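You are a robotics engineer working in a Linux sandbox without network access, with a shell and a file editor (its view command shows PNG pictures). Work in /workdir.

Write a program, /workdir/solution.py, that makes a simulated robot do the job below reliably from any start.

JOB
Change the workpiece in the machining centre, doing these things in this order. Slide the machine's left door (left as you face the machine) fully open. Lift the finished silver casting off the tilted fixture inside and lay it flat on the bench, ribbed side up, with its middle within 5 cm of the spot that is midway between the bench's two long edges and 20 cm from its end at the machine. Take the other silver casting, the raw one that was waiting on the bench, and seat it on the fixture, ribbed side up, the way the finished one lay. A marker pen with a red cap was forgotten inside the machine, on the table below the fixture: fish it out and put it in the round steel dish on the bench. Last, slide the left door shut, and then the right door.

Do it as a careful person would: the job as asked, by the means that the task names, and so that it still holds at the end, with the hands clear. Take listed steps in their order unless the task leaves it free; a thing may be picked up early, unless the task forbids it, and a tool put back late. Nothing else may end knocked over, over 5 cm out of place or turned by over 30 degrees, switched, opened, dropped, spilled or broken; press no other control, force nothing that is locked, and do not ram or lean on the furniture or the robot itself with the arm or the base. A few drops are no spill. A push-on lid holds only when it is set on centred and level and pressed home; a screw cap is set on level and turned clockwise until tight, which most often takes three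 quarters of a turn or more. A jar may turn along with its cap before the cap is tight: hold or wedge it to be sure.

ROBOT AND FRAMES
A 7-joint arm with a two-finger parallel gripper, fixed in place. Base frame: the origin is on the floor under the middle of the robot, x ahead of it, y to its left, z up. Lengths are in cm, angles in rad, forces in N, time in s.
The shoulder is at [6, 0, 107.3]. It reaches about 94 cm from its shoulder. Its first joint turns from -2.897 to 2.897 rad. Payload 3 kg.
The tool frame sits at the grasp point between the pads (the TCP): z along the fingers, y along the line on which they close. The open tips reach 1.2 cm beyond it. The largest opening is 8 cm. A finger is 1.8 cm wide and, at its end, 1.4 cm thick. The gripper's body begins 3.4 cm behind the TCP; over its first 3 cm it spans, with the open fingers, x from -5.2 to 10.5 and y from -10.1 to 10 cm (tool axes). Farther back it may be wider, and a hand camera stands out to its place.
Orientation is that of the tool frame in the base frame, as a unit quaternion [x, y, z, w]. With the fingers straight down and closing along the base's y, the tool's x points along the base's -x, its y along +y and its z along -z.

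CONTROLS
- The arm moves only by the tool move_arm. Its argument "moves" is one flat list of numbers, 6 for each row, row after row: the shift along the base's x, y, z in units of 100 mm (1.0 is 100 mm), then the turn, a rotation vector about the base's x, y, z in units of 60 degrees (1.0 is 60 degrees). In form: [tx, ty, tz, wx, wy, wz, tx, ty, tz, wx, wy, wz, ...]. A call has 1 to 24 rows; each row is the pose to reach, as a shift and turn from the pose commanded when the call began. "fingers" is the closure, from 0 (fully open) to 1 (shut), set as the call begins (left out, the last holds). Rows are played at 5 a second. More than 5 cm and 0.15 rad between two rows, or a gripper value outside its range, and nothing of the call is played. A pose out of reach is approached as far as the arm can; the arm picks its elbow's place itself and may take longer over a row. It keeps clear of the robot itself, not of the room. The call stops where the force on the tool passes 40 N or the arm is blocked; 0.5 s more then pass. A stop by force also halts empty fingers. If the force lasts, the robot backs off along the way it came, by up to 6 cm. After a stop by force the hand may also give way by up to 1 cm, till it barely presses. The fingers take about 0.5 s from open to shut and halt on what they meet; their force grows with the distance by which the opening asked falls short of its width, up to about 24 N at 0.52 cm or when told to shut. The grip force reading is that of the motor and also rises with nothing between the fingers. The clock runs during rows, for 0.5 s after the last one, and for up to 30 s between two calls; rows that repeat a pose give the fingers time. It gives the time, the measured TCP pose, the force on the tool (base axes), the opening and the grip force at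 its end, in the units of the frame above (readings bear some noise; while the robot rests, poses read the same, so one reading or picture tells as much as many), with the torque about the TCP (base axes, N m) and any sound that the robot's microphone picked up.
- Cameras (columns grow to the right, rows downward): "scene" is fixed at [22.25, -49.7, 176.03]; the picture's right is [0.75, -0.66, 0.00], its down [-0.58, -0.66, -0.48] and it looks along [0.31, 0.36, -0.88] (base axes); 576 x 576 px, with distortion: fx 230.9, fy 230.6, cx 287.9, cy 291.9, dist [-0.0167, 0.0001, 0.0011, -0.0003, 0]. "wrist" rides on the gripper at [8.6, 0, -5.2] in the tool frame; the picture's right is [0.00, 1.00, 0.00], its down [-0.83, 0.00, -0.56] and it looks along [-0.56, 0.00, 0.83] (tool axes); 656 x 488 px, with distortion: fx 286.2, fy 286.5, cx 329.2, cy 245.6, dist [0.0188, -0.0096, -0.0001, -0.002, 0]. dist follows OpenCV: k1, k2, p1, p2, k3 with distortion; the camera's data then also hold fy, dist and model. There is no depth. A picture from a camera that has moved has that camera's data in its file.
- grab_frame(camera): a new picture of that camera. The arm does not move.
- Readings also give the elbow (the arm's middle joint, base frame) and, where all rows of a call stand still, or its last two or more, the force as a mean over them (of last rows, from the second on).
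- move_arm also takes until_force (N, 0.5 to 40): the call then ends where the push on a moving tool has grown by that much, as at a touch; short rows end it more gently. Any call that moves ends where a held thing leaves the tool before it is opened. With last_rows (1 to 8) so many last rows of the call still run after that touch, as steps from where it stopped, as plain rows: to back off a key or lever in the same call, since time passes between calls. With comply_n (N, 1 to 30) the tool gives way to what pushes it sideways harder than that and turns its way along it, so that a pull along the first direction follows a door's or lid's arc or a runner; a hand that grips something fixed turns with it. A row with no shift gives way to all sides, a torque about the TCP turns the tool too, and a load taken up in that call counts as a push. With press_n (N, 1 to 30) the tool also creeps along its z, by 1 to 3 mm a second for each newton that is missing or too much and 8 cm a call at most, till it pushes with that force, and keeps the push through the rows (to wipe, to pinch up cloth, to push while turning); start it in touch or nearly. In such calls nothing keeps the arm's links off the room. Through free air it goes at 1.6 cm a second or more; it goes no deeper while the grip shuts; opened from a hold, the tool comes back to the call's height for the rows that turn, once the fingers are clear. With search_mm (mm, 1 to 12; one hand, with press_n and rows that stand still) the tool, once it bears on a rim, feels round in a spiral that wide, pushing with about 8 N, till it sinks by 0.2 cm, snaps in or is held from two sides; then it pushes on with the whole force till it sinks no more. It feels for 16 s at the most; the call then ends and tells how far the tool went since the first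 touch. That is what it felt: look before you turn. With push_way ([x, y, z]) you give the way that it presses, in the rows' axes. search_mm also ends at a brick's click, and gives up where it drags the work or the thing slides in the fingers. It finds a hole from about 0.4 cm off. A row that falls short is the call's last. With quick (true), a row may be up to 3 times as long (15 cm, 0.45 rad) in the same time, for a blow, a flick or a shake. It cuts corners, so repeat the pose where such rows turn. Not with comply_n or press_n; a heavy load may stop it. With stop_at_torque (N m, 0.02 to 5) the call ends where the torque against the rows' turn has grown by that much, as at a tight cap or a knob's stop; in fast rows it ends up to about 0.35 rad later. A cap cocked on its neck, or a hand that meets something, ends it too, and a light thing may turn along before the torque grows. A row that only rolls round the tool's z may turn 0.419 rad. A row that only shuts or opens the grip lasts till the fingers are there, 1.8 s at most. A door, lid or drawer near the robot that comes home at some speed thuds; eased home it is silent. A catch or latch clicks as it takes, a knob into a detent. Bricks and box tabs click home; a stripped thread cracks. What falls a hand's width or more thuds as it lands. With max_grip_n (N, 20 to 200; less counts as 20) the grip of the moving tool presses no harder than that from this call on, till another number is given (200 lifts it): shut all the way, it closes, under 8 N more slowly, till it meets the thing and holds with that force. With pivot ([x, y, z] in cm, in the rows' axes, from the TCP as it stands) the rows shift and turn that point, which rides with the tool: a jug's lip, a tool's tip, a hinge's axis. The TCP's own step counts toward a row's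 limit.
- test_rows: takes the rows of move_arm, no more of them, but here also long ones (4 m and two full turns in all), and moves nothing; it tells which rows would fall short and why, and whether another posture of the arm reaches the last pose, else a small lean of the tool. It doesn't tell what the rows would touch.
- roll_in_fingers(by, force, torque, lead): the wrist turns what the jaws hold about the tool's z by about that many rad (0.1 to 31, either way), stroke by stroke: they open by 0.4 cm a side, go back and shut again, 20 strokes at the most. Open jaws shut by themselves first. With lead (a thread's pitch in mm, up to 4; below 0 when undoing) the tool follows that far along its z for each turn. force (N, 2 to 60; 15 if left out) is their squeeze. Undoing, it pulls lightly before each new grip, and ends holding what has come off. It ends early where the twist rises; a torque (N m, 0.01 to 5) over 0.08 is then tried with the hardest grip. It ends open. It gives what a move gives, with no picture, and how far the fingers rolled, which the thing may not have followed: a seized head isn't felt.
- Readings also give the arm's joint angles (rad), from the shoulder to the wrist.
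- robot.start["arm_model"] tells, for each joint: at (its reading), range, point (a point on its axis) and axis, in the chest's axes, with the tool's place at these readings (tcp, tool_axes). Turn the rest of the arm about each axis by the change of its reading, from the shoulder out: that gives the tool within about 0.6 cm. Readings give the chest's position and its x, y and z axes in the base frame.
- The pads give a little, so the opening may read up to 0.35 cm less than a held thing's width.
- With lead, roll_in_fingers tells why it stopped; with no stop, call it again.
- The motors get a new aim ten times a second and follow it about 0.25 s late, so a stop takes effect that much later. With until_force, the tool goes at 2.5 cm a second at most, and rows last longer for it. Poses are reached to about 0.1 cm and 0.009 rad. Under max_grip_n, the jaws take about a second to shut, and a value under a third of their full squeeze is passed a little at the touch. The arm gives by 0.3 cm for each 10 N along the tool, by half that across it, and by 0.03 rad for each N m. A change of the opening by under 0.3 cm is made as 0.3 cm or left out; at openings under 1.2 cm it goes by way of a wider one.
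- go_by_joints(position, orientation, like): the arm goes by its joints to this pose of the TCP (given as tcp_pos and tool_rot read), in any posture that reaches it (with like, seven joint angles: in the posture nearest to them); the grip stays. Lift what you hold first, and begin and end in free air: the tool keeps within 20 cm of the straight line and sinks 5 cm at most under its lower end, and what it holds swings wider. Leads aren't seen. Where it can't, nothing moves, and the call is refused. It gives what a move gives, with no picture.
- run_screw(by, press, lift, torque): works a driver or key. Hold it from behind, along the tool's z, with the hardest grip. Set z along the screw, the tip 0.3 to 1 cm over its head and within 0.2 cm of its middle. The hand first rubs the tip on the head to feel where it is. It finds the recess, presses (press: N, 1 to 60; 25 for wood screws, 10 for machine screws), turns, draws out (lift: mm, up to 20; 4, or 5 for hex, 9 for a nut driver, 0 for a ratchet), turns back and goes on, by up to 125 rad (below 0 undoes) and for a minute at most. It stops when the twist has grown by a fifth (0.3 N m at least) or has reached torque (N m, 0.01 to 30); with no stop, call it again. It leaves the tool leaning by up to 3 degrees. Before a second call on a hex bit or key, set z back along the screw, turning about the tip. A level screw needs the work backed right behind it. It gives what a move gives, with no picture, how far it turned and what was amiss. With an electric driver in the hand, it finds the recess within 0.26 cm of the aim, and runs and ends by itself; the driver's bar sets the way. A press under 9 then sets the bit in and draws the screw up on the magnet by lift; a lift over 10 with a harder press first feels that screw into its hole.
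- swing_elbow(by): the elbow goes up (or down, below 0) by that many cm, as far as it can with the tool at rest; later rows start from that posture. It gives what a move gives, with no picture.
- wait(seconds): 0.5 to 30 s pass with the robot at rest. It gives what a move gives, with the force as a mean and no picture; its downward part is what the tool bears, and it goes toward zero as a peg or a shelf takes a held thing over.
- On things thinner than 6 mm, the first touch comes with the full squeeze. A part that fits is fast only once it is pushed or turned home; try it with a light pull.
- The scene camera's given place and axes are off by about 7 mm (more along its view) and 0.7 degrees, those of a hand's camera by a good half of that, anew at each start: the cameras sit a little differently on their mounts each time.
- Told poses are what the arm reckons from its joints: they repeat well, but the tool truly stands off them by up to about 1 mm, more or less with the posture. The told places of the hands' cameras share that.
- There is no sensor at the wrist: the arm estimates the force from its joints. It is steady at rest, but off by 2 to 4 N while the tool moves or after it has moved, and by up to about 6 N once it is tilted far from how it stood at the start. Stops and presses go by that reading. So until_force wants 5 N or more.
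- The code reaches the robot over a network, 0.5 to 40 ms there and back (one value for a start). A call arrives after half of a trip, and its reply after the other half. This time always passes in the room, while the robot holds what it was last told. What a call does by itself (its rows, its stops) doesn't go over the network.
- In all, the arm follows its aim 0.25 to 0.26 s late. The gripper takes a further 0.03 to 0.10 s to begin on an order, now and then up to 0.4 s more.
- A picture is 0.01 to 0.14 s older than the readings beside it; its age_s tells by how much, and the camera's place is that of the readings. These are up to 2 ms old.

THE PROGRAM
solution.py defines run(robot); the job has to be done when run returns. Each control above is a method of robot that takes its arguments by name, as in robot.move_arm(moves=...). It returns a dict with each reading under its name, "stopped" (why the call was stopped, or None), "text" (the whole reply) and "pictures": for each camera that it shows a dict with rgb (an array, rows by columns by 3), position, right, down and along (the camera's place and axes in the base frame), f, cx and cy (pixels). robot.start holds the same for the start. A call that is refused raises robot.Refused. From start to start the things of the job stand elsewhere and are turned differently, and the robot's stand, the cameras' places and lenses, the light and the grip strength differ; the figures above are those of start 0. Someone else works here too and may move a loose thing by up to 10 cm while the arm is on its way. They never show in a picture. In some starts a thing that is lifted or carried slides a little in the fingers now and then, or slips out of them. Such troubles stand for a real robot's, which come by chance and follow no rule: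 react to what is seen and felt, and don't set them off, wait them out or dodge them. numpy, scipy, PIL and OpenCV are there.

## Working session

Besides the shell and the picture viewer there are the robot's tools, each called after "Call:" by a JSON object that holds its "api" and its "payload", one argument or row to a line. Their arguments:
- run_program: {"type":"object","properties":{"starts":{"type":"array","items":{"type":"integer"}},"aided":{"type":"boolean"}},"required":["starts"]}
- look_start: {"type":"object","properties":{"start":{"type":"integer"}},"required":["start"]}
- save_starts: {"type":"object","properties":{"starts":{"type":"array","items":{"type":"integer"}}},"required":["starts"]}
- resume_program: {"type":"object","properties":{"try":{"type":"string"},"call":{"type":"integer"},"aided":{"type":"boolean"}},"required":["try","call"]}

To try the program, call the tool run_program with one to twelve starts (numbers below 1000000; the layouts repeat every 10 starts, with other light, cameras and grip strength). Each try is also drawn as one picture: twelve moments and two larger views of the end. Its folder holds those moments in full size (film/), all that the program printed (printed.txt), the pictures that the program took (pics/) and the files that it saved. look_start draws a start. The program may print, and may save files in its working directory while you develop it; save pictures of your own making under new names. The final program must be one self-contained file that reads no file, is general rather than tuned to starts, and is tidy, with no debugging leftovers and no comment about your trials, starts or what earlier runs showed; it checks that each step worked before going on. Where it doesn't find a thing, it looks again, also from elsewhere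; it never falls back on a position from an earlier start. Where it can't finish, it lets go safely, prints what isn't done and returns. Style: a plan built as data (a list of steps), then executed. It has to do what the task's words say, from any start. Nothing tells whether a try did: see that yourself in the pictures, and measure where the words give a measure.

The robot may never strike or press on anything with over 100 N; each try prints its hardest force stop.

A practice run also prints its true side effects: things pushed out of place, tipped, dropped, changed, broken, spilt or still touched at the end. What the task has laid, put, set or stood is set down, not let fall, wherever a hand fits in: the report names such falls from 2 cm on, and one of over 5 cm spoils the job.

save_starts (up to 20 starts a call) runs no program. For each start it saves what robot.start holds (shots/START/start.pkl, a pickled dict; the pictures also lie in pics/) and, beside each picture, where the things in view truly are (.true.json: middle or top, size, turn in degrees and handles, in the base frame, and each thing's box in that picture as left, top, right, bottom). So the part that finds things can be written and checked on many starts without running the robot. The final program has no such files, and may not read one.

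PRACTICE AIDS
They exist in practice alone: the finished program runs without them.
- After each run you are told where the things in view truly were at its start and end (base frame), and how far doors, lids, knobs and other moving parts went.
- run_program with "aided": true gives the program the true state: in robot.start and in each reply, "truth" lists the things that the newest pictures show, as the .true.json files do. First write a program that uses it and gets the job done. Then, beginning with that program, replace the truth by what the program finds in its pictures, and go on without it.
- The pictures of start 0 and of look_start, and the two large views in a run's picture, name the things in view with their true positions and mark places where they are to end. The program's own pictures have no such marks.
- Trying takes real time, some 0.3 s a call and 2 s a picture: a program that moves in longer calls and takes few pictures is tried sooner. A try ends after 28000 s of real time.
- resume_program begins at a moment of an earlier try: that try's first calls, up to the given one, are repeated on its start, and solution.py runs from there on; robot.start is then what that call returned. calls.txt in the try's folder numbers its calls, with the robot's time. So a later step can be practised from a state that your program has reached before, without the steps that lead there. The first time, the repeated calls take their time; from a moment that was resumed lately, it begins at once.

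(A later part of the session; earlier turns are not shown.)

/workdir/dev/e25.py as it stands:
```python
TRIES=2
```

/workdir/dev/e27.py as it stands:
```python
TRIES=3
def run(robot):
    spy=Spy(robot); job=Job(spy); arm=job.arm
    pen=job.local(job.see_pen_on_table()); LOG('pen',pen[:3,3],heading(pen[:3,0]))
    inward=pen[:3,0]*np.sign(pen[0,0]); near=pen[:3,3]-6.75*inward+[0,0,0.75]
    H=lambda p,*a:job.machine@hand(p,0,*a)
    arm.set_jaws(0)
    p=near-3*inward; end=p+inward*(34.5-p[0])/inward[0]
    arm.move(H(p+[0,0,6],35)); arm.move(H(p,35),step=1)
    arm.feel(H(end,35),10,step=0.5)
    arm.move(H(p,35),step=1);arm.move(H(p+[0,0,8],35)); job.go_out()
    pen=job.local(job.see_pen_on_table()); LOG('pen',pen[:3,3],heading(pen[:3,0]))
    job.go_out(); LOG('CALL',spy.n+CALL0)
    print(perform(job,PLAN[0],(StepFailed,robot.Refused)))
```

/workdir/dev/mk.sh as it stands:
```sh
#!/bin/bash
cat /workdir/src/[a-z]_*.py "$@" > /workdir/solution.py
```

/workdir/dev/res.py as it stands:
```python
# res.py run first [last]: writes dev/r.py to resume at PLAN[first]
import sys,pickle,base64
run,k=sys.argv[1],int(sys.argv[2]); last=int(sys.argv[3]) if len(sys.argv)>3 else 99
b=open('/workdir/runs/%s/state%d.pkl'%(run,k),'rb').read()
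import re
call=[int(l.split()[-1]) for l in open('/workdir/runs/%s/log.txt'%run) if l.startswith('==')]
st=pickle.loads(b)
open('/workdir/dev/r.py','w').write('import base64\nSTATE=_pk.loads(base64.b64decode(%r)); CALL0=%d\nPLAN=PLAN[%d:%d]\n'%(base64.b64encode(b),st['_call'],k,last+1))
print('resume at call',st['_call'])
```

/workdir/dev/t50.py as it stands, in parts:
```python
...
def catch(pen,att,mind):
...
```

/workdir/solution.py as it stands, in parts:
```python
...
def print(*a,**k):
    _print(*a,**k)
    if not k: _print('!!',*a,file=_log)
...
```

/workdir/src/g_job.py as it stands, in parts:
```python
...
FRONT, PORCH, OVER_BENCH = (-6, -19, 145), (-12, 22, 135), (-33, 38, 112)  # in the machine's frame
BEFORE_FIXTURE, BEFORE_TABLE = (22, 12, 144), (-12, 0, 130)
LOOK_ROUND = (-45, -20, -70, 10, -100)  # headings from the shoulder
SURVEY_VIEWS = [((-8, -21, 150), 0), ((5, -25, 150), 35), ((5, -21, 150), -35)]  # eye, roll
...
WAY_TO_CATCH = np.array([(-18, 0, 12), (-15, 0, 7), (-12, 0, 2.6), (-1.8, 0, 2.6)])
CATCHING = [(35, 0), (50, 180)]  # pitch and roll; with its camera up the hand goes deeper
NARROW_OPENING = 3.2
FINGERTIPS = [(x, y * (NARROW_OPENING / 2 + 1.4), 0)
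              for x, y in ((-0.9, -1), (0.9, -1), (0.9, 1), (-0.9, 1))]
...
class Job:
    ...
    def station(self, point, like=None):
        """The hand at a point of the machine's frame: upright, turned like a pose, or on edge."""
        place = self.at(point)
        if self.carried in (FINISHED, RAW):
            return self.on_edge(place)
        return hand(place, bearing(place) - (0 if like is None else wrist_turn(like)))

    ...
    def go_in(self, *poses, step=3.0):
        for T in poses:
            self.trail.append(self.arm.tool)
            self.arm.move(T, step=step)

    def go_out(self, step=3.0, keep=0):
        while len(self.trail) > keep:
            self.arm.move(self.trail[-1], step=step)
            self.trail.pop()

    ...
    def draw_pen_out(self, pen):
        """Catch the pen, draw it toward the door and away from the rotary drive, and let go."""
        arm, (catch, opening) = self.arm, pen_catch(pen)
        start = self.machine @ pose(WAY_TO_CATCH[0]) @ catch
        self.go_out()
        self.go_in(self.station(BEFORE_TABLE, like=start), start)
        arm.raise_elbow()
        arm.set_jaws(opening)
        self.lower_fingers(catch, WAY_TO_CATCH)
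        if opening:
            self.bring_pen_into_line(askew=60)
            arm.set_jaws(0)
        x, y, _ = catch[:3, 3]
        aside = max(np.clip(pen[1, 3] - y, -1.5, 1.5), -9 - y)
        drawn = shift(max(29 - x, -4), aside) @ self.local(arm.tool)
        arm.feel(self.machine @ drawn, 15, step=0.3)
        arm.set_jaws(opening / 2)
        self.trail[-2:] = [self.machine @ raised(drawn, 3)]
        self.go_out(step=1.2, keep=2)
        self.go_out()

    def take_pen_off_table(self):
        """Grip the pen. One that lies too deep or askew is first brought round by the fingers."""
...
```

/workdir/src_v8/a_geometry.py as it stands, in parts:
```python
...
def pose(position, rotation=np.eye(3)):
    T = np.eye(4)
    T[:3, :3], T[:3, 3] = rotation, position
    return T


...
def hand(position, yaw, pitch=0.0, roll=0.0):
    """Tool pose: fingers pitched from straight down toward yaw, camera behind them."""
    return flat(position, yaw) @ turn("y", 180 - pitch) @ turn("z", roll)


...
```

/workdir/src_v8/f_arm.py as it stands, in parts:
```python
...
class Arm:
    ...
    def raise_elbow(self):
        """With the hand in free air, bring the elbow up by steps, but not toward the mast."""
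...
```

```bash
cd /workdir/dev; grep -E '^pen|CALL|find_pen|lower|!!|row ' -A0 ../runs/069_start312/log.txt | grep -v '^--' | cut -c1-180
```

```text
    > find_pen T[ 62.08 -23.92  92.9 ] yaw -86.0 tilt 0.0 | 1.54
pen [32.57  1.22 92.9 ] -41.081553408019936
    > find_pen T[ 62.93 -35.06  92.9 ] yaw -85.0 tilt 0.0 | 1.33
pen [41.04 -6.07 92.9 ] -40.08155340801994
CALL 152
    > find_pen T[ 62.93 -34.97  92.9 ] yaw -85.0 tilt 0.0 | 1.32
  #28 move_ t=366.0 [34.37, 0.26, 124.03] F [0.3, 4.9, -1.3] w 8.0 0.0 q [ 1.8 -1.5 -0.5  2.3 -0.9  2.3 -1.7] el [  4. -35. 116.] row 7: the arm was blocked; the command 
!! Trouble with 'put the pen in the dish': stopped in row 7: the arm was blocked; the commanded pose is now the measured one
    > find_pen T[ 62.93 -35.05  92.9 ] yaw -86.0 tilt 0.0 | 1.32
  #43 move_ t=406.1 [34.87, -0.48, 123.23] F [-3.7, -2.6, 0.2] w 8.0 0.1 q [ 1.8 -1.5 -0.5  2.3 -0.9  2.3 -1.8] el [  4. -36. 116.] row 8: the arm was blocked (upper arm o 
!! Trouble with 'put the pen in the dish': stopped in row 8: the arm was blocked (upper arm on something outside); the commanded pose is now the measured one
    > find_pen T[ 62.96 -35.1   92.9 ] yaw -86.0 tilt 0.0 | 1.33
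  #58 move_ t=445.6 [35.02, -0.5, 123.43] F [-1.2, 0.0, -1.0] w 8.0 0.0 q [ 1.7 -1.5 -0.5  2.3 -0.9  2.3 -1.8] el [  4. -36. 117.] row 8: the arm was blocked; the command 
!! Trouble with 'put the pen in the dish': stopped in row 8: the arm was blocked; the commanded pose is now the measured one
!! False
```

```bash
cd /workdir; python3 - <<'E'
p='/workdir/src/g_job.py'; s=open(p).read()
def rep(a,b):
    global s
    assert s.count(a)==1,(s.count(a),a); s=s.replace(a,b)
rep('''        start = self.machine @ pose(WAY_TO_CATCH[0]) @ catch
        self.go_out()
        self.go_in(self.station(BEFORE_TABLE, like=start), start)
        arm.raise_elbow()
''','''        for T in (TURNING, pose(TURNING[:3, 3], catch[:3, :3]), pose(WAY_TO_CATCH[0]) @ catch):
            self.go_in(self.machine @ T)
            arm.raise_elbow()
''')
rep('''        self.go_out(step=1.2, keep=2)
        self.go_out()

    def take_pen_off_table''','''        self.go_out(step=2)

    def take_pen_off_table''')
rep('''NARROW_OPENING = 3.2
''','''TURNING = hand((12, 0, 116), 0, 50)  # where it has room to roll over
NARROW_OPENING = 3.2
''')
rep('''BEFORE_FIXTURE, BEFORE_TABLE = (22, 12, 144), (-12, 0, 130)
''','''BEFORE_FIXTURE, BEFORE_TABLE = (22, 12, 144), (-12, 0, 130)
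''')
open(p,'w').write(s)
E
cd dev; ./mk.sh hooks.py r.py e25.py
```

```text
(no output)
```

Call:
{"api": "resume_program", "payload": {
  "try": "069_start312",
  "call": 18
}}

```text
start 312: the program ran to its end; ended at 47 s after 8 calls; force stops 2, the hardest at 40 N; side effects: cover doesn't lie flat; picture: runs/070_start312/film.png
truly, at the start (base frame, cm): left machine door middle [62.4, 13.1, 145.3], slid to 0.0 (shut 0.0, open 44.8); timing cover casting middle [78.7, -30.8, 125.5], turned -135.0 degrees; raw timing cover middle [24.2, 80.7, 73.5], turned 39.0 degrees; fixture seat top [79.3, -31.5, 124.3], turned -135.0 degrees; marker pen middle [61.9, -24.0, 92.9], turned -86.0 degrees; chip dish middle [47.4, 41.7, 74.1], turned -135.0 degrees; right machine door middle [-8.3, -57.6, 145.3], slid to 44.8 (shut 0.0, open 44.8); front fixture clamp middle [61.2, -23.5, 117.7], turned to 72.0 degrees (shut 0.0, open 72.0)
truly, at the end (base frame, cm): left machine door middle [62.4, 13.1, 145.3], slid to 0.04 (shut 0.0, open 44.8); timing cover casting middle [78.7, -30.8, 125.5], turned -135.0 degrees; raw timing cover middle [24.2, 80.7, 73.5], turned 39.0 degrees; fixture seat top [79.3, -31.5, 124.3], turned -135.0 degrees; marker pen middle [61.9, -24.0, 92.9], turned -86.0 degrees; chip dish middle [47.4, 41.7, 74.1], turned -135.0 degrees; right machine door middle [-8.3, -57.6, 145.3], slid to 44.8 (shut 0.0, open 44.8)
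truly, parts that move: left machine door slides from 0 (shut) to 448 (open) mm: 0 at the start, 0 to 0.4 on the way, 0.4 at the end; right machine door slides from 0 (shut) to 448 (open) mm: 448 at the start, 448 to 448 on the way, 448 at the end; front fixture clamp turns from 0 (shut) to 72 (open) degrees: 72 at the start, 72 to 72 on the way, 72 at the end; front piston rod slides from 0 (shut) to 13 (open) mm: 13.3 at the start, 13.3 to 13.3 on the way, 13.3 at the end
Trouble with 'put the pen in the dish': stopped in row 7: the force on the tool passed its limit at 40 N (the readings are from after the stop); the commanded pose is now the measured one
Trouble with 'put the pen in the dish': stopped in row 7: the force on the tool passed its limit at 40 N (the readings are from after the stop); the commanded pose is now the measured one
Not done: put the pen in the dish.
```

Call:
{"api": "resume_program", "payload": {
  "try": "069_start312",
  "call": 152
}}

```text
start 312: the program ran to its end; ended at 673 s after 154 calls; force stops 0; side effects: none; picture: runs/071_start312/film.png
truly, at the start (base frame, cm): left machine door middle [62.4, 13.1, 145.3], slid to 0.0 (shut 0.0, open 44.8); timing cover casting middle [78.7, -30.8, 125.5], turned -135.0 degrees; raw timing cover middle [24.2, 80.7, 73.5], turned 39.0 degrees; fixture seat top [79.3, -31.5, 124.3], turned -135.0 degrees; marker pen middle [61.9, -24.0, 92.9], turned -86.0 degrees; chip dish middle [47.4, 41.7, 74.1], turned -135.0 degrees; right machine door middle [-8.3, -57.6, 145.3], slid to 44.8 (shut 0.0, open 44.8); front fixture clamp middle [61.2, -23.5, 117.7], turned to 72.0 degrees (shut 0.0, open 72.0)
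truly, at the end (base frame, cm): left machine door middle [94.1, 44.8, 145.3], slid to 44.8 (shut 0.0, open 44.8); timing cover casting middle [59.9, 67.7, 73.5], turned -137.0 degrees; raw timing cover middle [78.7, -30.8, 125.5], turned -135.0 degrees; fixture seat top [79.3, -31.5, 124.3], turned -135.0 degrees; marker pen middle [59.8, -31.2, 93.0], turned -45.0 degrees; chip dish middle [47.4, 41.7, 74.1], turned -135.0 degrees; right machine door middle [-8.3, -57.6, 145.3], slid to 44.8 (shut 0.0, open 44.8)
truly, parts that move: left machine door slides from 0 (shut) to 448 (open) mm: 0 at the start, 0 to 448 on the way, 448 at the end; right machine door slides from 0 (shut) to 448 (open) mm: 448 at the start, 448 to 448 on the way, 448 at the end; front fixture clamp turns from 0 (shut) to 72 (open) degrees: 72 at the start, 72 to 72 on the way, 72 at the end; front piston rod slides from 0 (shut) to 13 (open) mm: 13.3 at the start, 13.3 to 13.3 on the way, 13.3 at the end; tilting fixture turns from 0 (shut) to 35 (open) degrees: 35 at the start, 35 to 35 on the way, 35 at the end; right fixture clamp turns from 0 (shut) to 72 (open) degrees: 72 at the start, 72 to 72 on the way, 72 at the end; right piston rod slides from 0 (shut) to 13 (open) mm: 13.3 at the start, 13.3 to 13.3 on the way, 13.3 at the end; left fixture clamp turns from 0 (shut) to 72 (open) degrees: 72 at the start, 72 to 72 on the way, 72 at the end
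Trouble with 'put the pen in the dish': the fingers missed the pen
Trouble with 'put the pen in the dish': stopped in row 6: the held thing left the tool; the commanded pose is now the measured one
Not done: put the pen in the dish.
```

```bash
cd /workdir/dev; grep -vE 'wait|picture' ../runs/071_start312/log.txt | sed -E 's/ F \[[^]]*\]//; s/ +/ /g' | head -48 | cut -c1-130
```

```text
== put the pen in the dish | call 134
 #1 move_ t=344.4 [29.62, 6.65, 129.99] w 0.0 33.7 q [ 0.8 -1. -0.2 2.2 -0.2 1.9 0.3] el [-22. -43. 132.] 
 #2 move_ t=347.6 [52.71, -16.29, 118.74] w 0.0 33.7 q [ 0.5 -0.4 -0.7 2.1 -0.4 1.2 0.8] el [-21. -30. 139.] 
 > find_pen T[ 62.93 -35.07 92.9 ] yaw -86.0 tilt 0.0 | 1.31
 #5 move_ t=350.3 [52.7, -16.24, 118.73] w 8.0 0.1 q [ 0.5 -0.4 -0.7 2.1 -0.4 1.2 0.8] el [-21. -30. 139.] 
 #6 move_ t=353.3 [46.64, -10.28, 115.99] w 8.0 0.1 q [ 0.2 -0.8 -0.3 2.7 -1.2 0.8 1.4] el [-31. -37. 135.] 
 #7 move_ t=357.4 [46.65, -10.22, 116.01] w 8.0 0.1 q [ 0.4 -0.8 -0.4 2.7 -1.3 0.9 -0.1] el [-28. -40. 134.] 
 #8 move_ t=361.6 [46.67, -10.26, 115.98] w 8.0 0.1 q [ 0.5 -0.9 -0.5 2.7 -1.3 1. -1.6] el [-25. -41. 133.] 
 #9 go_by t=362.9 [46.69, -10.25, 116.01] w 8.0 0.1 q [ 0.1 -0.8 -0.2 2.7 -1.1 0.8 -1.7] el [-32. -36. 136.] 
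 #10 move_ t=365.2 [49.12, -20.21, 105.6] w 8.0 0.0 q [-0. -0.4 -0.5 2.7 -1.7 0.4 -1.4] el [-25. -28. 139.] 
 #11 go_by t=366.4 [49.14, -20.16, 105.62] w 8.0 0.2 q [-0.3 -0.4 -0.2 2.6 -1.7 0.3 -1.4] el [-26. -25. 140.] 
 #12 move_ t=367.5 [49.13, -20.16, 105.62] w 8.0 0.0 q [-0.3 -0.4 -0.2 2.6 -1.7 0.3 -1.4] el [-26. -25. 140.] 
 lower [38.78 -5.3 93.65] yaw 0 pitch 50 run -18 room 0.3
 #13 move_ t=370.8 [53.34, -24.53, 96.25] w 8.0 0.1 q [-0.2 0. -0.3 2.4 -2.2 0.2 -0.7] el [-15. -19. 139.] 
 #14 move_ t=373.9 [60.58, -31.61, 96.21] w 8.0 0.2 q [-0.3 0.3 -0.3 2.1 -2.2 0.1 -0.8] el [ -8. -16. 135.] 
 #15 move_ t=376.0 [61.89, -32.97, 93.69] w 8.0 0.0 q [-0.3 0.4 -0.3 2. -2.3 0.1 -0.7] el [ -5. -15. 133.] 
 #16 move_ t=377.4 [61.89, -32.97, 93.68] w 6.1 0.0 q [-0.3 0.4 -0.3 2. -2.3 0.1 -0.7] el [ -5. -15. 133.] 
 #17 move_ t=378.7 [61.89, -32.97, 93.68] w 5.7 0.1 q [-0.3 0.4 -0.3 2. -2.3 0.1 -0.7] el [ -5. -15. 133.] 
 #18 move_ t=379.8 [61.89, -32.97, 93.68] w 5.29 0.1 q [-0.3 0.4 -0.3 2. -2.3 0.1 -0.7] el [ -5. -15. 133.] 
 #19 move_ t=380.9 [61.89, -32.97, 93.68] w 4.9 0.0 q [-0.3 0.4 -0.3 2. -2.3 0.1 -0.7] el [ -5. -15. 133.] 
 #20 move_ t=382.2 [61.89, -32.97, 93.68] w 4.51 0.1 q [-0.3 0.4 -0.3 2. -2.3 0.1 -0.7] el [ -5. -15. 133.] 
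 #21 move_ t=383.5 [61.89, -32.97, 93.69] w 4.09 0.1 q [-0.3 0.4 -0.3 2. -2.3 0.1 -0.7] el [ -5. -15. 133.] 
 #22 move_ t=384.9 [61.89, -32.97, 93.69] w 3.7 0.1 q [-0.3 0.4 -0.3 2. -2.3 0.1 -0.7] el [ -5. -15. 133.] 
 #23 move_ t=386.0 [61.9, -32.97, 93.7] w 3.29 0.2 q [-0.3 0.4 -0.3 2. -2.3 0.1 -0.7] el [ -5. -15. 133.] 
 #24 move_ t=387.1 [61.89, -32.97, 93.7] w 2.9 0.1 q [-0.3 0.4 -0.3 2. -2.3 0.1 -0.7] el [ -5. -15. 133.] 
 #25 move_ t=388.2 [61.9, -32.97, 93.74] w 2.51 0.1 q [-0.3 0.4 -0.3 2. -2.3 0.1 -0.7] el [ -5. -15. 133.] 
 #26 move_ t=389.5 [61.9, -32.96, 93.8] w 1.56 45.3 q [-0.3 0.4 -0.3 2. -2.3 0.1 -0.7] el [ -6. -15. 133.] 
 #27 move_ t=392.9 [58.6, -30.71, 93.8] w 1.56 45.0 q [-0.3 0.3 -0.2 2.1 -2.3 0.2 -0.6] el [ -8. -16. 135.] 
 #28 move_ t=394.6 [58.59, -30.71, 93.81] w 3.98 0.0 q [-0.3 0.3 -0.2 2.1 -2.3 0.2 -0.6] el [ -8. -16. 135.] 
 #29 move_ t=396.3 [58.48, -30.64, 96.63] w 3.98 0.0 q [-0.3 0.2 -0.3 2.1 -2.2 0.1 -0.7] el [-10. -17. 136.] 
 #30 move_ t=399.4 [49.12, -20.17, 105.64] w 3.98 0.0 q [-0.3 -0.4 -0.3 2.7 -1.6 0.3 -1.4] el [-26. -25. 140.] 
 #31 move_ t=402.4 [46.71, -10.24, 116.02] w 3.98 0.0 q [-0. -0.8 -0.1 2.7 -1. 0.7 -1.8] el [-35. -33. 136.] 
 #32 move_ t=406.6 [46.67, -10.22, 116.02] w 3.98 0.0 q [-0.2 -0.8 0. 2.8 -0.9 0.6 -0.8] el [-37. -29. 136.] 
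 #33 move_ t=410.7 [46.63, -10.31, 115.96] w 3.98 0.0 q [-0.4 -0.8 0.2 2.8 -0.7 0.4 0.1] el [-40. -26. 135.] 
 #34 move_ t=414.8 [46.64, -10.28, 116.01] w 3.98 0.1 q [-0.6 -0.8 0.4 2.8 -0.4 0.4 0.9] el [-43. -21. 134.] 
 #35 move_ t=417.9 [52.69, -16.24, 118.76] w 3.98 0.1 q [-0.4 -0.3 0.1 2.2 -0.1 1.1 0.5] el [-27. -21. 140.] 
 #36 move_ t=419.5 [52.68, -16.23, 118.67] w 3.98 0.0 q [-0.4 -0.3 0.1 2.2 -0.1 1.1 0.5] el [-27. -21. 140.] 
 #37 move_ t=424.4 [29.64, 6.67, 130.07] w 3.98 0.0 q [-0. -0.9 0.1 2.2 0.1 1.8 -0.2] el [-39. -34. 133.] 
 #38 move_ t=425.9 [29.65, 6.65, 129.97] w 3.98 0.0 q [-0. -0.9 0.1 2.2 0.1 1.8 -0.2] el [-39. -35. 133.] 
 #39 move_ t=429.0 [52.75, -16.24, 118.66] w 3.98 0.0 q [-0.4 -0.3 0.1 2.2 -0.1 1.1 0.5] el [-27. -21. 140.] 
 > find_pen T[ 60.61 -32.82 92.9 ] yaw -45.0 tilt 0.0 | 1.45
 #42 move_ t=431.5 [52.74, -16.21, 118.65] w 7.98 0.0 q [-0.4 -0.3 0.1 2.2 -0.1 1.1 0.5] el [-27. -21. 140.] 
 #43 move_ t=434.9 [50.54, -22.84, 105.66] w 7.98 0.1 q [-0.7 -0.3 0.2 2.6 -0.5 0.2 0.7] el [-26. -20. 140.] 
 > find_pen T[ 60.67 -32.67 92.9 ] yaw -45.0 tilt 0.0 | 1.47
 lower [32.55 -5.96 93.65] yaw 0 pitch 35 run -9 room 2.3
 #46 move_ t=439.0 [50.58, -22.63, 96.26] w 7.98 0.1 q [-1.1 -0.1 0.5 2.6 -1.3 0.1 1.5] el [-18. -19. 139.] 
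 #47 move_ t=441.9 [56.98, -28.91, 96.29] w 7.98 0.0 q [-1.2 0.2 0.6 2.3 -1.3 0.2 1.4] el [-10. -22. 137.] 
 #48 move_ t=443.9 [57.01, -29.02, 93.59] w 7.98 0.0 q [-1.1 0.3 0.5 2.3 -1.5 0.2 1.5] el [ -8. -23. 136.] 
```

```bash
cd /workdir/dev; grep -vE 'wait|picture' ../runs/071_start312/log.txt | sed -E 's/ q \[[^]]*\] el \[[^]]*\]//; s/ +/ /g; s/ move_//; s/ tilt 0.0//' | tail -n +49 | awk '!/w [2-6]\.[0-9]* 0\.[0-9] $/' | cut -c1-130
```

```text
 #51 t=447.8 [57.01, -29.01, 93.59] F [1.8, 0.3, 0.2] w 0.0 31.2 
!! Trouble with 'put the pen in the dish': the fingers missed the pen
 #53 t=450.5 [57.01, -28.92, 96.25] F [-0.1, -1.9, -2.2] w 0.0 31.1 
 #54 t=453.1 [50.58, -22.66, 96.29] F [1.1, 0.2, 0.9] w 0.0 31.6 
 #55 t=455.8 [50.54, -22.83, 105.66] F [-0.3, -1.8, -0.2] w 0.0 31.6 
 #56 t=459.1 [52.68, -16.19, 118.72] F [0.6, -0.5, -0.9] w 0.0 31.5 
 #57 t=462.8 [41.23, -4.74, 124.31] F [1.8, -0.6, -1.1] w 0.0 31.1 
 #58 t=466.5 [29.65, 6.57, 129.96] F [0.7, -0.4, -1.9] w 0.0 31.4 
 #59 t=468.1 [29.62, 6.67, 130.02] F [-0.1, -0.3, -2.1] w 0.0 31.3 
 #60 t=471.2 [52.67, -16.2, 118.69] F [0.2, -0.4, -1.2] w 0.0 30.9 
 > find_pen T[ 65.72 -36.77 92.9 ] yaw -47.0 | 0.97
 #63 t=473.9 [52.7, -16.19, 118.67] F [0.8, -0.3, -0.8] w 8.0 0.0 
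 #64 t=478.5 [46.62, -10.23, 116.03] F [2.3, -1.9, -1.2] w 8.0 0.0 
 #65 go_by t=479.9 [46.63, -10.23, 116.03] F [0.0, -2.4, 1.0] w 8.0 0.1 
 #66 t=484.0 [46.6, -10.28, 116.04] F [-0.1, -0.2, -0.1] w 8.0 0.1 
 #67 t=488.1 [46.66, -10.27, 115.98] F [1.5, 0.3, 0.0] w 8.0 0.0 
 #68 t=490.4 [49.19, -20.24, 105.62] F [-1.3, -0.5, -0.3] w 8.0 0.1 
 #69 go_by t=491.7 [49.17, -20.24, 105.62] F [-0.8, 0.0, 0.6] w 8.0 0.1 
 #70 t=492.8 [49.16, -20.24, 105.63] F [-0.9, 0.0, 0.5] w 8.0 0.0 
 lower [38.83 -5.31 93.65] yaw 0 pitch 50 run -18 room 0.3
 #71 t=496.1 [53.5, -24.48, 96.27] F [0.4, -2.8, 0.7] w 8.0 0.1 
 #72 t=499.3 [60.5, -31.74, 96.15] F [-0.1, 0.1, -0.6] w 8.0 0.2 
 #73 t=501.4 [61.97, -32.92, 93.71] F [0.2, -2.0, -0.3] w 8.0 0.1 
 #84 t=515.3 [61.97, -32.92, 93.7] F [0.2, -2.0, -0.2] w 1.59 44.6 
 #85 t=518.6 [59.15, -30.16, 93.72] F [0.0, -0.9, -2.3] w 1.59 45.2 
 > find_pen T[ 62.97 -34.06 92.9 ] yaw -45.0 | 1.21
 #100 t=556.8 [52.6, -16.25, 118.68] F [0.6, -0.2, -1.1] w 7.98 0.0 
 #101 t=559.7 [46.71, -10.19, 115.98] F [0.8, -1.3, -0.2] w 7.98 0.0 
 #102 go_by t=561.0 [46.69, -10.15, 115.94] F [0.8, -0.1, 0.2] w 7.98 0.0 
 #103 t=565.1 [46.72, -10.22, 116.0] F [0.8, -0.2, -1.6] w 7.98 0.1 
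 #104 t=569.2 [46.65, -10.31, 115.96] F [0.6, -0.1, -0.7] w 7.98 0.1 
 #105 t=571.5 [48.78, -19.88, 105.74] F [-1.3, 1.1, 0.5] w 7.98 0.1 
 #106 go_by t=572.8 [48.74, -19.89, 105.76] F [0.2, 0.1, -0.5] w 7.98 0.0 
 #107 t=573.9 [48.74, -19.89, 105.79] F [0.2, 0.1, -0.5] w 7.98 0.0 
 lower [38.35 -5.33 93.65] yaw 0 pitch 50 run -18 room 0.3
 #108 t=577.2 [53.06, -24.15, 96.22] F [1.0, -1.5, 1.7] w 7.98 0.0 
 #109 t=580.4 [60.34, -31.36, 96.22] F [1.2, 0.1, 0.0] w 7.98 0.0 
 #110 t=582.5 [61.5, -32.69, 93.7] F [-1.5, -0.1, 0.5] w 7.98 0.0 
 #121 t=595.2 [61.51, -32.65, 93.65] F [-0.9, 0.1, -0.7] w 1.59 44.8 
 #122 t=598.5 [58.64, -29.9, 93.65] F [-0.5, -1.4, 0.3] w 1.59 44.9 
 > find_pen T[ 60.06 -31.34 92.9 ] yaw -45.0 | 1.50
 #137 t=636.7 [52.67, -16.27, 118.67] F [-2.1, 1.7, -1.8] w 7.98 0.1 
 #138 t=640.0 [50.9, -22.18, 105.68] F [0.6, -1.2, -0.1] w 7.98 0.0 
 > find_pen T[ 60.15 -31.35 92.9 ] yaw -44.0 | 1.37
 lower [32.45 -5.4 93.65] yaw 0 pitch 35 run -9 room 2.4
 #141 t=644.1 [50.92, -22.18, 96.27] F [-0.2, -1.2, 0.7] w 7.98 0.1 
 #142 t=647.1 [57.33, -28.51, 96.2] F [0.5, 0.3, -0.9] w 7.98 0.1 
 #143 t=649.0 [57.33, -28.53, 93.73] F [1.1, 0.7, 0.5] w 7.98 0.1 
 #146 t=652.7 [57.33, -28.53, 93.71] F [1.1, 0.8, 0.6] w 1.56 44.9 
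 #147 t=654.5 [57.31, -28.54, 96.15] F [0.2, -0.2, -2.1] w 0.0 35.1 row 6: the held thing left the tool; th 
!! Trouble with 'put the pen in the dish': stopped in row 6: the held thing left the tool; the commanded pose is now the measured 
 #149 t=657.1 [57.31, -28.55, 96.27] F [0.1, -0.4, -3.1] w 0.0 34.5 
 #150 t=659.8 [50.94, -22.18, 96.27] F [1.8, 0.2, -0.5] w 0.0 34.5 
 #151 t=662.5 [50.9, -22.08, 105.63] F [-0.3, -1.7, -0.7] w 0.0 34.7 
 #152 t=665.8 [52.72, -16.31, 118.64] F [0.1, 1.0, -3.5] w 0.0 34.5 
 #153 t=669.6 [41.08, -4.85, 124.29] F [0.7, -1.5, -1.6] w 0.0 34.9 
 #154 t=673.3 [29.6, 6.85, 130.06] F [0.9, -0.6, -1.6] w 0.0 34.2 
!! Not done: put the pen in the dish.
```

```bash
cd /workdir/dev; sed -e 's/end=p+inward\*(34.5-p\[0\])\/inward\[0\]/end=p+inward*PUSH/' -e 's/^TRIES=3/TRIES=4; PUSH=8.5/' e27.py > e28.py; for r in 060_start317 060_start315 058_start205 058_start207; do echo $r $(grep '== put' ../runs/$r/log.txt) $(grep -c find_pen ../runs/$r/log.txt); done; python3 res.py 060_start317 5 5; ./mk.sh hooks.py r.py e28.py
```

```text
060_start317 == put the pen in the dish | call 121 3
060_start315 == put the pen in the dish | call 127 5
058_start205 == put the pen in the dish | call 129 5
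058_start207 == put the pen in the dish | call 124 3
resume at call 121
```

Call:
{"api": "resume_program", "payload": {
  "try": "060_start317",
  "call": 121
}}

```text
start 317: the program ran to its end; ended at 434 s after 86 calls; force stops 0; side effects: none; picture: runs/072_start317/film.png
truly, at the start (base frame, cm): left machine door middle [62.4, 6.0, 145.3], slid to 0.0 (shut 0.0, open 44.8); timing cover casting middle [78.7, -37.9, 125.5], turned -135.0 degrees; robot bench top [36.4, 105.0, 72.0], turned -135.0 degrees; raw timing cover middle [19.1, 70.1, 73.5], turned -135.0 degrees; fixture seat top [79.3, -38.6, 124.3], turned -135.0 degrees; marker pen middle [62.6, -30.5, 92.9], turned -87.0 degrees; chip dish middle [47.4, 34.6, 74.1], turned -135.0 degrees; right machine door middle [-8.3, -64.7, 145.3], slid to 44.8 (shut 0.0, open 44.8)
truly, at the end (base frame, cm): left machine door middle [94.1, 37.7, 145.3], slid to 44.8 (shut 0.0, open 44.8); timing cover casting middle [60.3, 60.4, 73.5], turned -122.0 degrees; robot bench top [36.4, 105.0, 72.0], turned -135.0 degrees; raw timing cover middle [78.7, -37.9, 125.5], turned -135.0 degrees; fixture seat top [79.3, -38.6, 124.3], turned -135.0 degrees; marker pen middle [47.3, 34.6, 76.4], turned -46.0 degrees; chip dish middle [47.4, 34.6, 74.1], turned -135.0 degrees; right machine door middle [-8.3, -64.7, 145.3], slid to 44.8 (shut 0.0, open 44.8); swarf curl middle [46.5, 32.9, 75.0], turned -51.0 degrees; swarf curl middle [48.9, 35.9, 75.0], turned -57.0 degrees; swarf curl middle [45.0, 33.2, 73.9], turned -137.0 degrees; swarf curl middle [45.9, 32.3, 73.9], turned -132.0 degrees; swarf curl middle [44.0, 34.2, 73.9], turned -128.0 degrees; swarf curl middle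 [46.9, 31.3, 73.9], turned -128.0 degrees; swarf curl middle [46.9, 35.1, 73.9], turned -128.0 degrees; swarf curl middle [47.9, 34.2, 73.9], turned -137.0 degrees
truly, parts that move: left machine door slides from 0 (shut) to 448 (open) mm: 0 at the start, 0 to 448 on the way, 448 at the end; right machine door slides from 0 (shut) to 448 (open) mm: 448 at the start, 448 to 448 on the way, 448 at the end; front fixture clamp turns from 0 (shut) to 72 (open) degrees: 72 at the start, 72 to 72 on the way, 72 at the end; front piston rod slides from 0 (shut) to 13 (open) mm: 13.3 at the start, 13.3 to 13.3 on the way, 13.3 at the end; right fixture clamp turns from 0 (shut) to 72 (open) degrees: 72 at the start, 72 to 72 on the way, 72 at the end; tilting fixture turns from 0 (shut) to 35 (open) degrees: 35 at the start, 35 to 35 on the way, 35 at the end; left fixture clamp turns from 0 (shut) to 72 (open) degrees: 72 at the start, 72 to 72 on the way, 72 at the end; right piston rod slides from 0 (shut) to 13 (open) mm: 13.3 at the start, 13.3 to 13.3 on the way, 13.3 at the end
True
```

```bash
cd /workdir/dev; grep -E '^pen|CALL|find_pen|lower|!!|row ' ../runs/072_start317/log.txt | sed -E 's/ q \[[^]]*\] el \[[^]]*\]//' | cut -c1-150; sed -e 's/PUSH=8.5/PUSH=9/' e28.py > e29.py; python3 res.py 060_start315 5 5; ./mk.sh hooks.py r.py e29.py
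```

```text
    > find_pen T[ 62.8  -30.61  92.9 ] yaw -86.0 tilt 0.0 | 1.41
pen [32.75  1.93 92.9 ] -41.23319286569276
    > find_pen T[ 63.38 -38.14  92.9 ] yaw -87.0 tilt 0.0 | 1.60
pen [38.47 -3.01 92.9 ] -42.23319286569275
CALL 139
    > find_pen T[ 63.36 -38.13  92.9 ] yaw -87.0 tilt 0.0 | 1.61
    lower [34.6  -1.72 93.65] yaw 0 pitch 35 run -18 room 0.4
    > find_pen T[ 61.29 -36.2   92.9 ] yaw -45.0 tilt 0.0 | 1.50
    > find_pen T[ 61.16 -36.14  92.9 ] yaw -44.0 tilt 0.0 | 1.43
    lower [33.29 -3.13 93.65] yaw 0 pitch 35 run -9 room 1.5
    > find_pen T[47.41 34.78 76.2 ] yaw -44.0 tilt 0.0 | 1.21
!! True
resume at call 127
```

Call:
{"api": "resume_program", "payload": {
  "try": "060_start315",
  "call": 127
}}

```text
start 315: the program ran to its end; ended at 475 s after 113 calls; force stops 0; side effects: none; picture: runs/073_start315/film.png
truly, at the start (base frame, cm): left machine door middle [62.4, 13.1, 145.3], slid to 0.0 (shut 0.0, open 44.8); timing cover casting middle [78.7, -30.8, 125.5], turned -135.0 degrees; robot bench top [36.4, 112.1, 72.0], turned -135.0 degrees; raw timing cover middle [19.1, 77.2, 73.5], turned -135.0 degrees; fixture seat top [79.3, -31.5, 124.3], turned -135.0 degrees; marker pen middle [62.6, -21.0, 92.9], turned -114.0 degrees; chip dish middle [47.4, 41.7, 74.1], turned -135.0 degrees; right machine door middle [-8.3, -57.6, 145.3], slid to 44.8 (shut 0.0, open 44.8); front fixture clamp middle [61.1, -23.5, 117.7], turned to 72.0 degrees (shut 0.0, open 72.0)
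truly, at the end (base frame, cm): left machine door middle [94.1, 44.8, 145.3], slid to 44.8 (shut 0.0, open 44.8); timing cover casting middle [60.1, 66.7, 73.5], turned -149.0 degrees; robot bench top [36.4, 112.1, 72.0], turned -135.0 degrees; raw timing cover middle [78.7, -30.8, 125.5], turned -135.0 degrees; fixture seat top [79.3, -31.5, 124.3], turned -135.0 degrees; marker pen middle [47.8, 41.8, 76.6], turned -43.0 degrees; chip dish middle [47.4, 41.7, 74.1], turned -135.0 degrees; right machine door middle [-8.3, -57.6, 145.3], slid to 44.8 (shut 0.0, open 44.8); swarf curl middle [46.5, 40.0, 75.0], turned -51.0 degrees; swarf curl middle [46.9, 42.4, 75.0], turned -35.0 degrees; swarf curl middle [45.9, 39.3, 73.9], turned -133.0 degrees; swarf curl middle [45.0, 40.3, 73.9], turned -138.0 degrees; swarf curl middle [46.9, 38.4, 73.9], turned -128.0 degrees; swarf curl middle [44.0, 41.2, 73.9], turned -128.0 degrees; swarf curl middle [48.9, 43.0, 75.0], turned -57.0 degrees; swarf curl middle [47.9, 41.2, 73.9], turned -138.0 degrees
truly, parts that move: left machine door slides from 0 (shut) to 448 (open) mm: 0 at the start, 0 to 448 on the way, 448 at the end; right machine door slides from 0 (shut) to 448 (open) mm: 448 at the start, 448 to 448 on the way, 448 at the end; front fixture clamp turns from 0 (shut) to 72 (open) degrees: 72 at the start, 72 to 72 on the way, 72 at the end; front piston rod slides from 0 (shut) to 13 (open) mm: 13.3 at the start, 13.3 to 13.3 on the way, 13.3 at the end; right fixture clamp turns from 0 (shut) to 72 (open) degrees: 72 at the start, 72 to 72 on the way, 72 at the end; tilting fixture turns from 0 (shut) to 35 (open) degrees: 35 at the start, 35 to 35 on the way, 35 at the end; left fixture clamp turns from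 0 (shut) to 72 (open) degrees: 72 at the start, 72 to 72 on the way, 72 at the end; right piston rod slides from 0 (shut) to 13 (open) mm: 13.3 at the start, 13.3 to 13.3 on the way, 13.3 at the end
True
```

```bash
cd /workdir/dev; grep -E '^pen|CALL|find_pen|lower|!!|row ' ../runs/073_start315/log.txt | sed -E 's/ q \[[^]]*\] el \[[^]]*\]//' | cut -c1-150
```

```text
    > find_pen T[ 62.71 -21.18  92.9 ] yaw -114.0 tilt 0.0 | 1.50
pen [31.1   3.61 92.9 ] -68.74706117262522
    > find_pen T[ 59.06 -27.35  92.9 ] yaw -110.0 tilt 0.0 | 1.56
pen [32.91 -3.33 92.9 ] -64.74706117262522
CALL 145
    > find_pen T[ 59.19 -27.41  92.9 ] yaw -110.0 tilt 0.0 | 1.56
    > find_pen T[ 59.29 -27.52  92.9 ] yaw -111.0 tilt 0.0 | 1.51
    lower [32.26 -1.3  93.65] yaw -25 pitch 35 run -6 room 1.6
    > find_pen T[ 60.37 -27.74  92.9 ] yaw -93.0 tilt 0.0 | 1.57
    > find_pen T[ 60.4  -27.82  92.9 ] yaw -93.0 tilt 0.0 | 1.52
    lower [32.71 -1.07 93.65] yaw -20 pitch 35 run -9 room 1.7
    > find_pen T[ 60.96 -27.67  92.9 ] yaw -87.0 tilt 0.0 | 1.54
    > find_pen T[ 60.97 -27.68  92.9 ] yaw -87.0 tilt 0.0 | 1.56
    lower [32.85 -0.74 93.65] yaw -15 pitch 35 run -9 room 1.6
    > find_pen T[ 61.96 -27.54  92.9 ] yaw -78.0 tilt 0.0 | 1.51
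    > find_pen T[ 61.85 -27.41  92.9 ] yaw -78.0 tilt 0.0 | 1.41
    lower [31.55  0.77 93.65] yaw -25 pitch 35 run -9 room 2.3
    > find_pen T[48.03 41.96 76.2 ] yaw -41.0 tilt 0.0 | 1.13
!! True
```

```bash
cd /workdir/dev; ./mk.sh; cd ..; awk 'length>100{print FILENAME": "FNR": "length}' solution.py; python3 -m pyflakes solution.py 2>&1 | head; python3 - <<'E'
import ast,re
s=open('/workdir/solution.py').read(); t=ast.parse(s)
names=set()
for n in ast.walk(t):
    if isinstance(n,(ast.FunctionDef,ast.ClassDef)): names.add(n.name)
for n in t.body:
    if isinstance(n,ast.Assign):
        for x in ast.walk(n.targets[0]):
            if isinstance(x,ast.Name): names.add(x.id)
print([n for n in names if len(re.findall(r'\b%s\b'%n,s))<2])
print(len(s.splitlines()), re.findall(r'open\(|pickle|import \w+|print\(.*',s))
E
diff src_v8/g_job.py src/g_job.py
```

```text
python3.13: No module named pyflakes
[]
1472 ['import collections', 'import itertools', 'import math', 'import cv2', 'import numpy', 'import maximum_filter', 'import least_squares', 'import Rotation', 'print(f"Trouble with \'{step.what}\': {trouble}")', 'print(f"Trouble with letting go: {trouble}")', 'print("Not done:", "; ".join(left.what for left in PLAN[index:]) + ".")', 'print("The job is done.")']
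6c6
< BEFORE_FIXTURE = (22, 12, 144)
---
> BEFORE_FIXTURE, BEFORE_TABLE = (22, 12, 144), (-12, 0, 130)
17a18
> PARTLY_HIDDEN = 0.7  # the least score of a pen whose far end lies under the fixture
20a22,24
> WAY_TO_CATCH = np.array([(-18, 0, 12), (-15, 0, 7), (-12, 0, 2.6), (-1.8, 0, 2.6)])
> CATCHING = [(35, 0), (50, 180)]  # pitch and roll; with its camera up the hand goes deeper
> TURNING = hand((12, 0, 116), 0, 50)  # where it has room to roll over
24,27c28,33
< HAND_OUTLINE = [(-5.45, 1.6), (-3.3, 6), (-1.8, 10.5), (1.8, 10.5), (3.3, 6)]  # half, in tool axes
< HAND_POINTS = np.vstack([
<     [(x, side * y, z) for x, y in HAND_OUTLINE for side in (-1, 1) for z in span(-10, -3.4, 0.66)],
<     apply(CAMERA, shifts((-1.5, 1.5), span(-2.1, 2.1, 0.7), (-2.3, 0))[:, :3, 3]),
---
> HAND_OUTLINE = [(-3.2, 0), (-3.2, 6), (-1.9, 10.5), (1.9, 10.5), (3.2, 6), (3.2, 0)]  # half of it
> HAND_POINTS = np.vstack([  # in the tool frame: its body, the block on that, the camera, the wrist
>     [(x * min(1, 0.4 - z / 10), side * y, z)
>      for x, y in HAND_OUTLINE for side in (-1, 1) for z in span(-10, -3.4, 0.66)],
>     shifts([-5.45], (-1.7, 1.7), span(-8.3, -4.1, 0.6))[:, :3, 3],
>     apply(CAMERA, shifts((-1.5, 1.5), span(-1.1, 1.9, 0.75), (-2.9, -0.2))[:, :3, 3]),
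85c91
<     """Whether the open fingers, pointing straight into the machine, miss the pen at a place."""
---
>     """Whether the open fingers, pointing straight into the machine, at most graze the pen."""
88c94
<     return np.linalg.norm(np.maximum(beyond, 0), axis=1).min() > PEN_RADIUS + 0.1
---
>     return np.linalg.norm(np.maximum(beyond, 0), axis=1).min() > 0.6 * PEN_RADIUS
98,99c104,105
<                for back in span(2, 7.2, 0.1) for aside in span(-2.7, 2.7, 0.3)]
<     pinches.sort(key=lambda place: np.linalg.norm(place - middle))
---
>                for back in span(-3, 7.2, 0.2) for aside in span(-3, 3, 0.2)]
>     pinches.sort(key=lambda place: np.linalg.norm(place - middle + 2 * inward))
101,105c107,112
<     catches += [(middle + side * PEN_LENGTH / 2 * inward + [depth, 0, 0], 0)
<                 for depth in span(0.4, 2.4, 0.2)[::-1] for side in (-1, 1)]
<     for place, opening in catches:
<         T = hand(place, 0, SEAT_TILT)
<         if room_on_way(apply(T, HAND_POINTS), WAYS_TO_PEN[-1]) > LEAST_ROOM:
---
>     catches += [(middle + side * off * inward + [depth, 0, 0], 0)
>                 for depth in span(0.4, 2.6, 0.2)[::-1]
>                 for off in span(2.75, PEN_LENGTH / 2, 1)[::-1] for side in (-1, 1)]
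>     for (place, opening), (pitch, roll) in itertools.product(catches, CATCHING):
>         T = hand(place, 0, pitch, roll)
>         if room_on_way(apply(T, HAND_POINTS), WAY_TO_CATCH) > LEAST_ROOM:
536c543
<         self.travel(self.station((-12, 0, 130)))
---
>         self.travel(self.station(BEFORE_TABLE))
541c548,549
<             if score > 0.9:
---
>             if score > PARTLY_HIDDEN:
>                 self.trail.append(self.arm.tool)
547c555
<         require(score > 0.9, "the pen is not where it was seen")
---
>         require(score > PARTLY_HIDDEN, "the pen is not where it was seen")
562,564c570,573
<         arm, way = self.arm, WAYS_TO_PEN[-1]
<         catch, opening = pen_catch(pen)
<         arm.move(self.machine @ pose(way[0]) @ catch, step=2)
---
>         arm, (catch, opening) = self.arm, pen_catch(pen)
>         for T in (TURNING, pose(TURNING[:3, 3], catch[:3, :3]), pose(WAY_TO_CATCH[0]) @ catch):
>             self.go_in(self.machine @ T)
>             arm.raise_elbow()
566c575
<         self.lower_fingers(catch, way)
---
>         self.lower_fingers(catch, WAY_TO_CATCH)
576,577c585
<         self.go_out(step=1.2, keep=2)
<         arm.set_jaws(OPENING)
---
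>         self.go_out(step=2)
582d589
<         self.trail.append(arm.tool)
588c595
<                 pen = self.see_pen_ahead()
---
>                 pen = self.see_pen_on_table()
```

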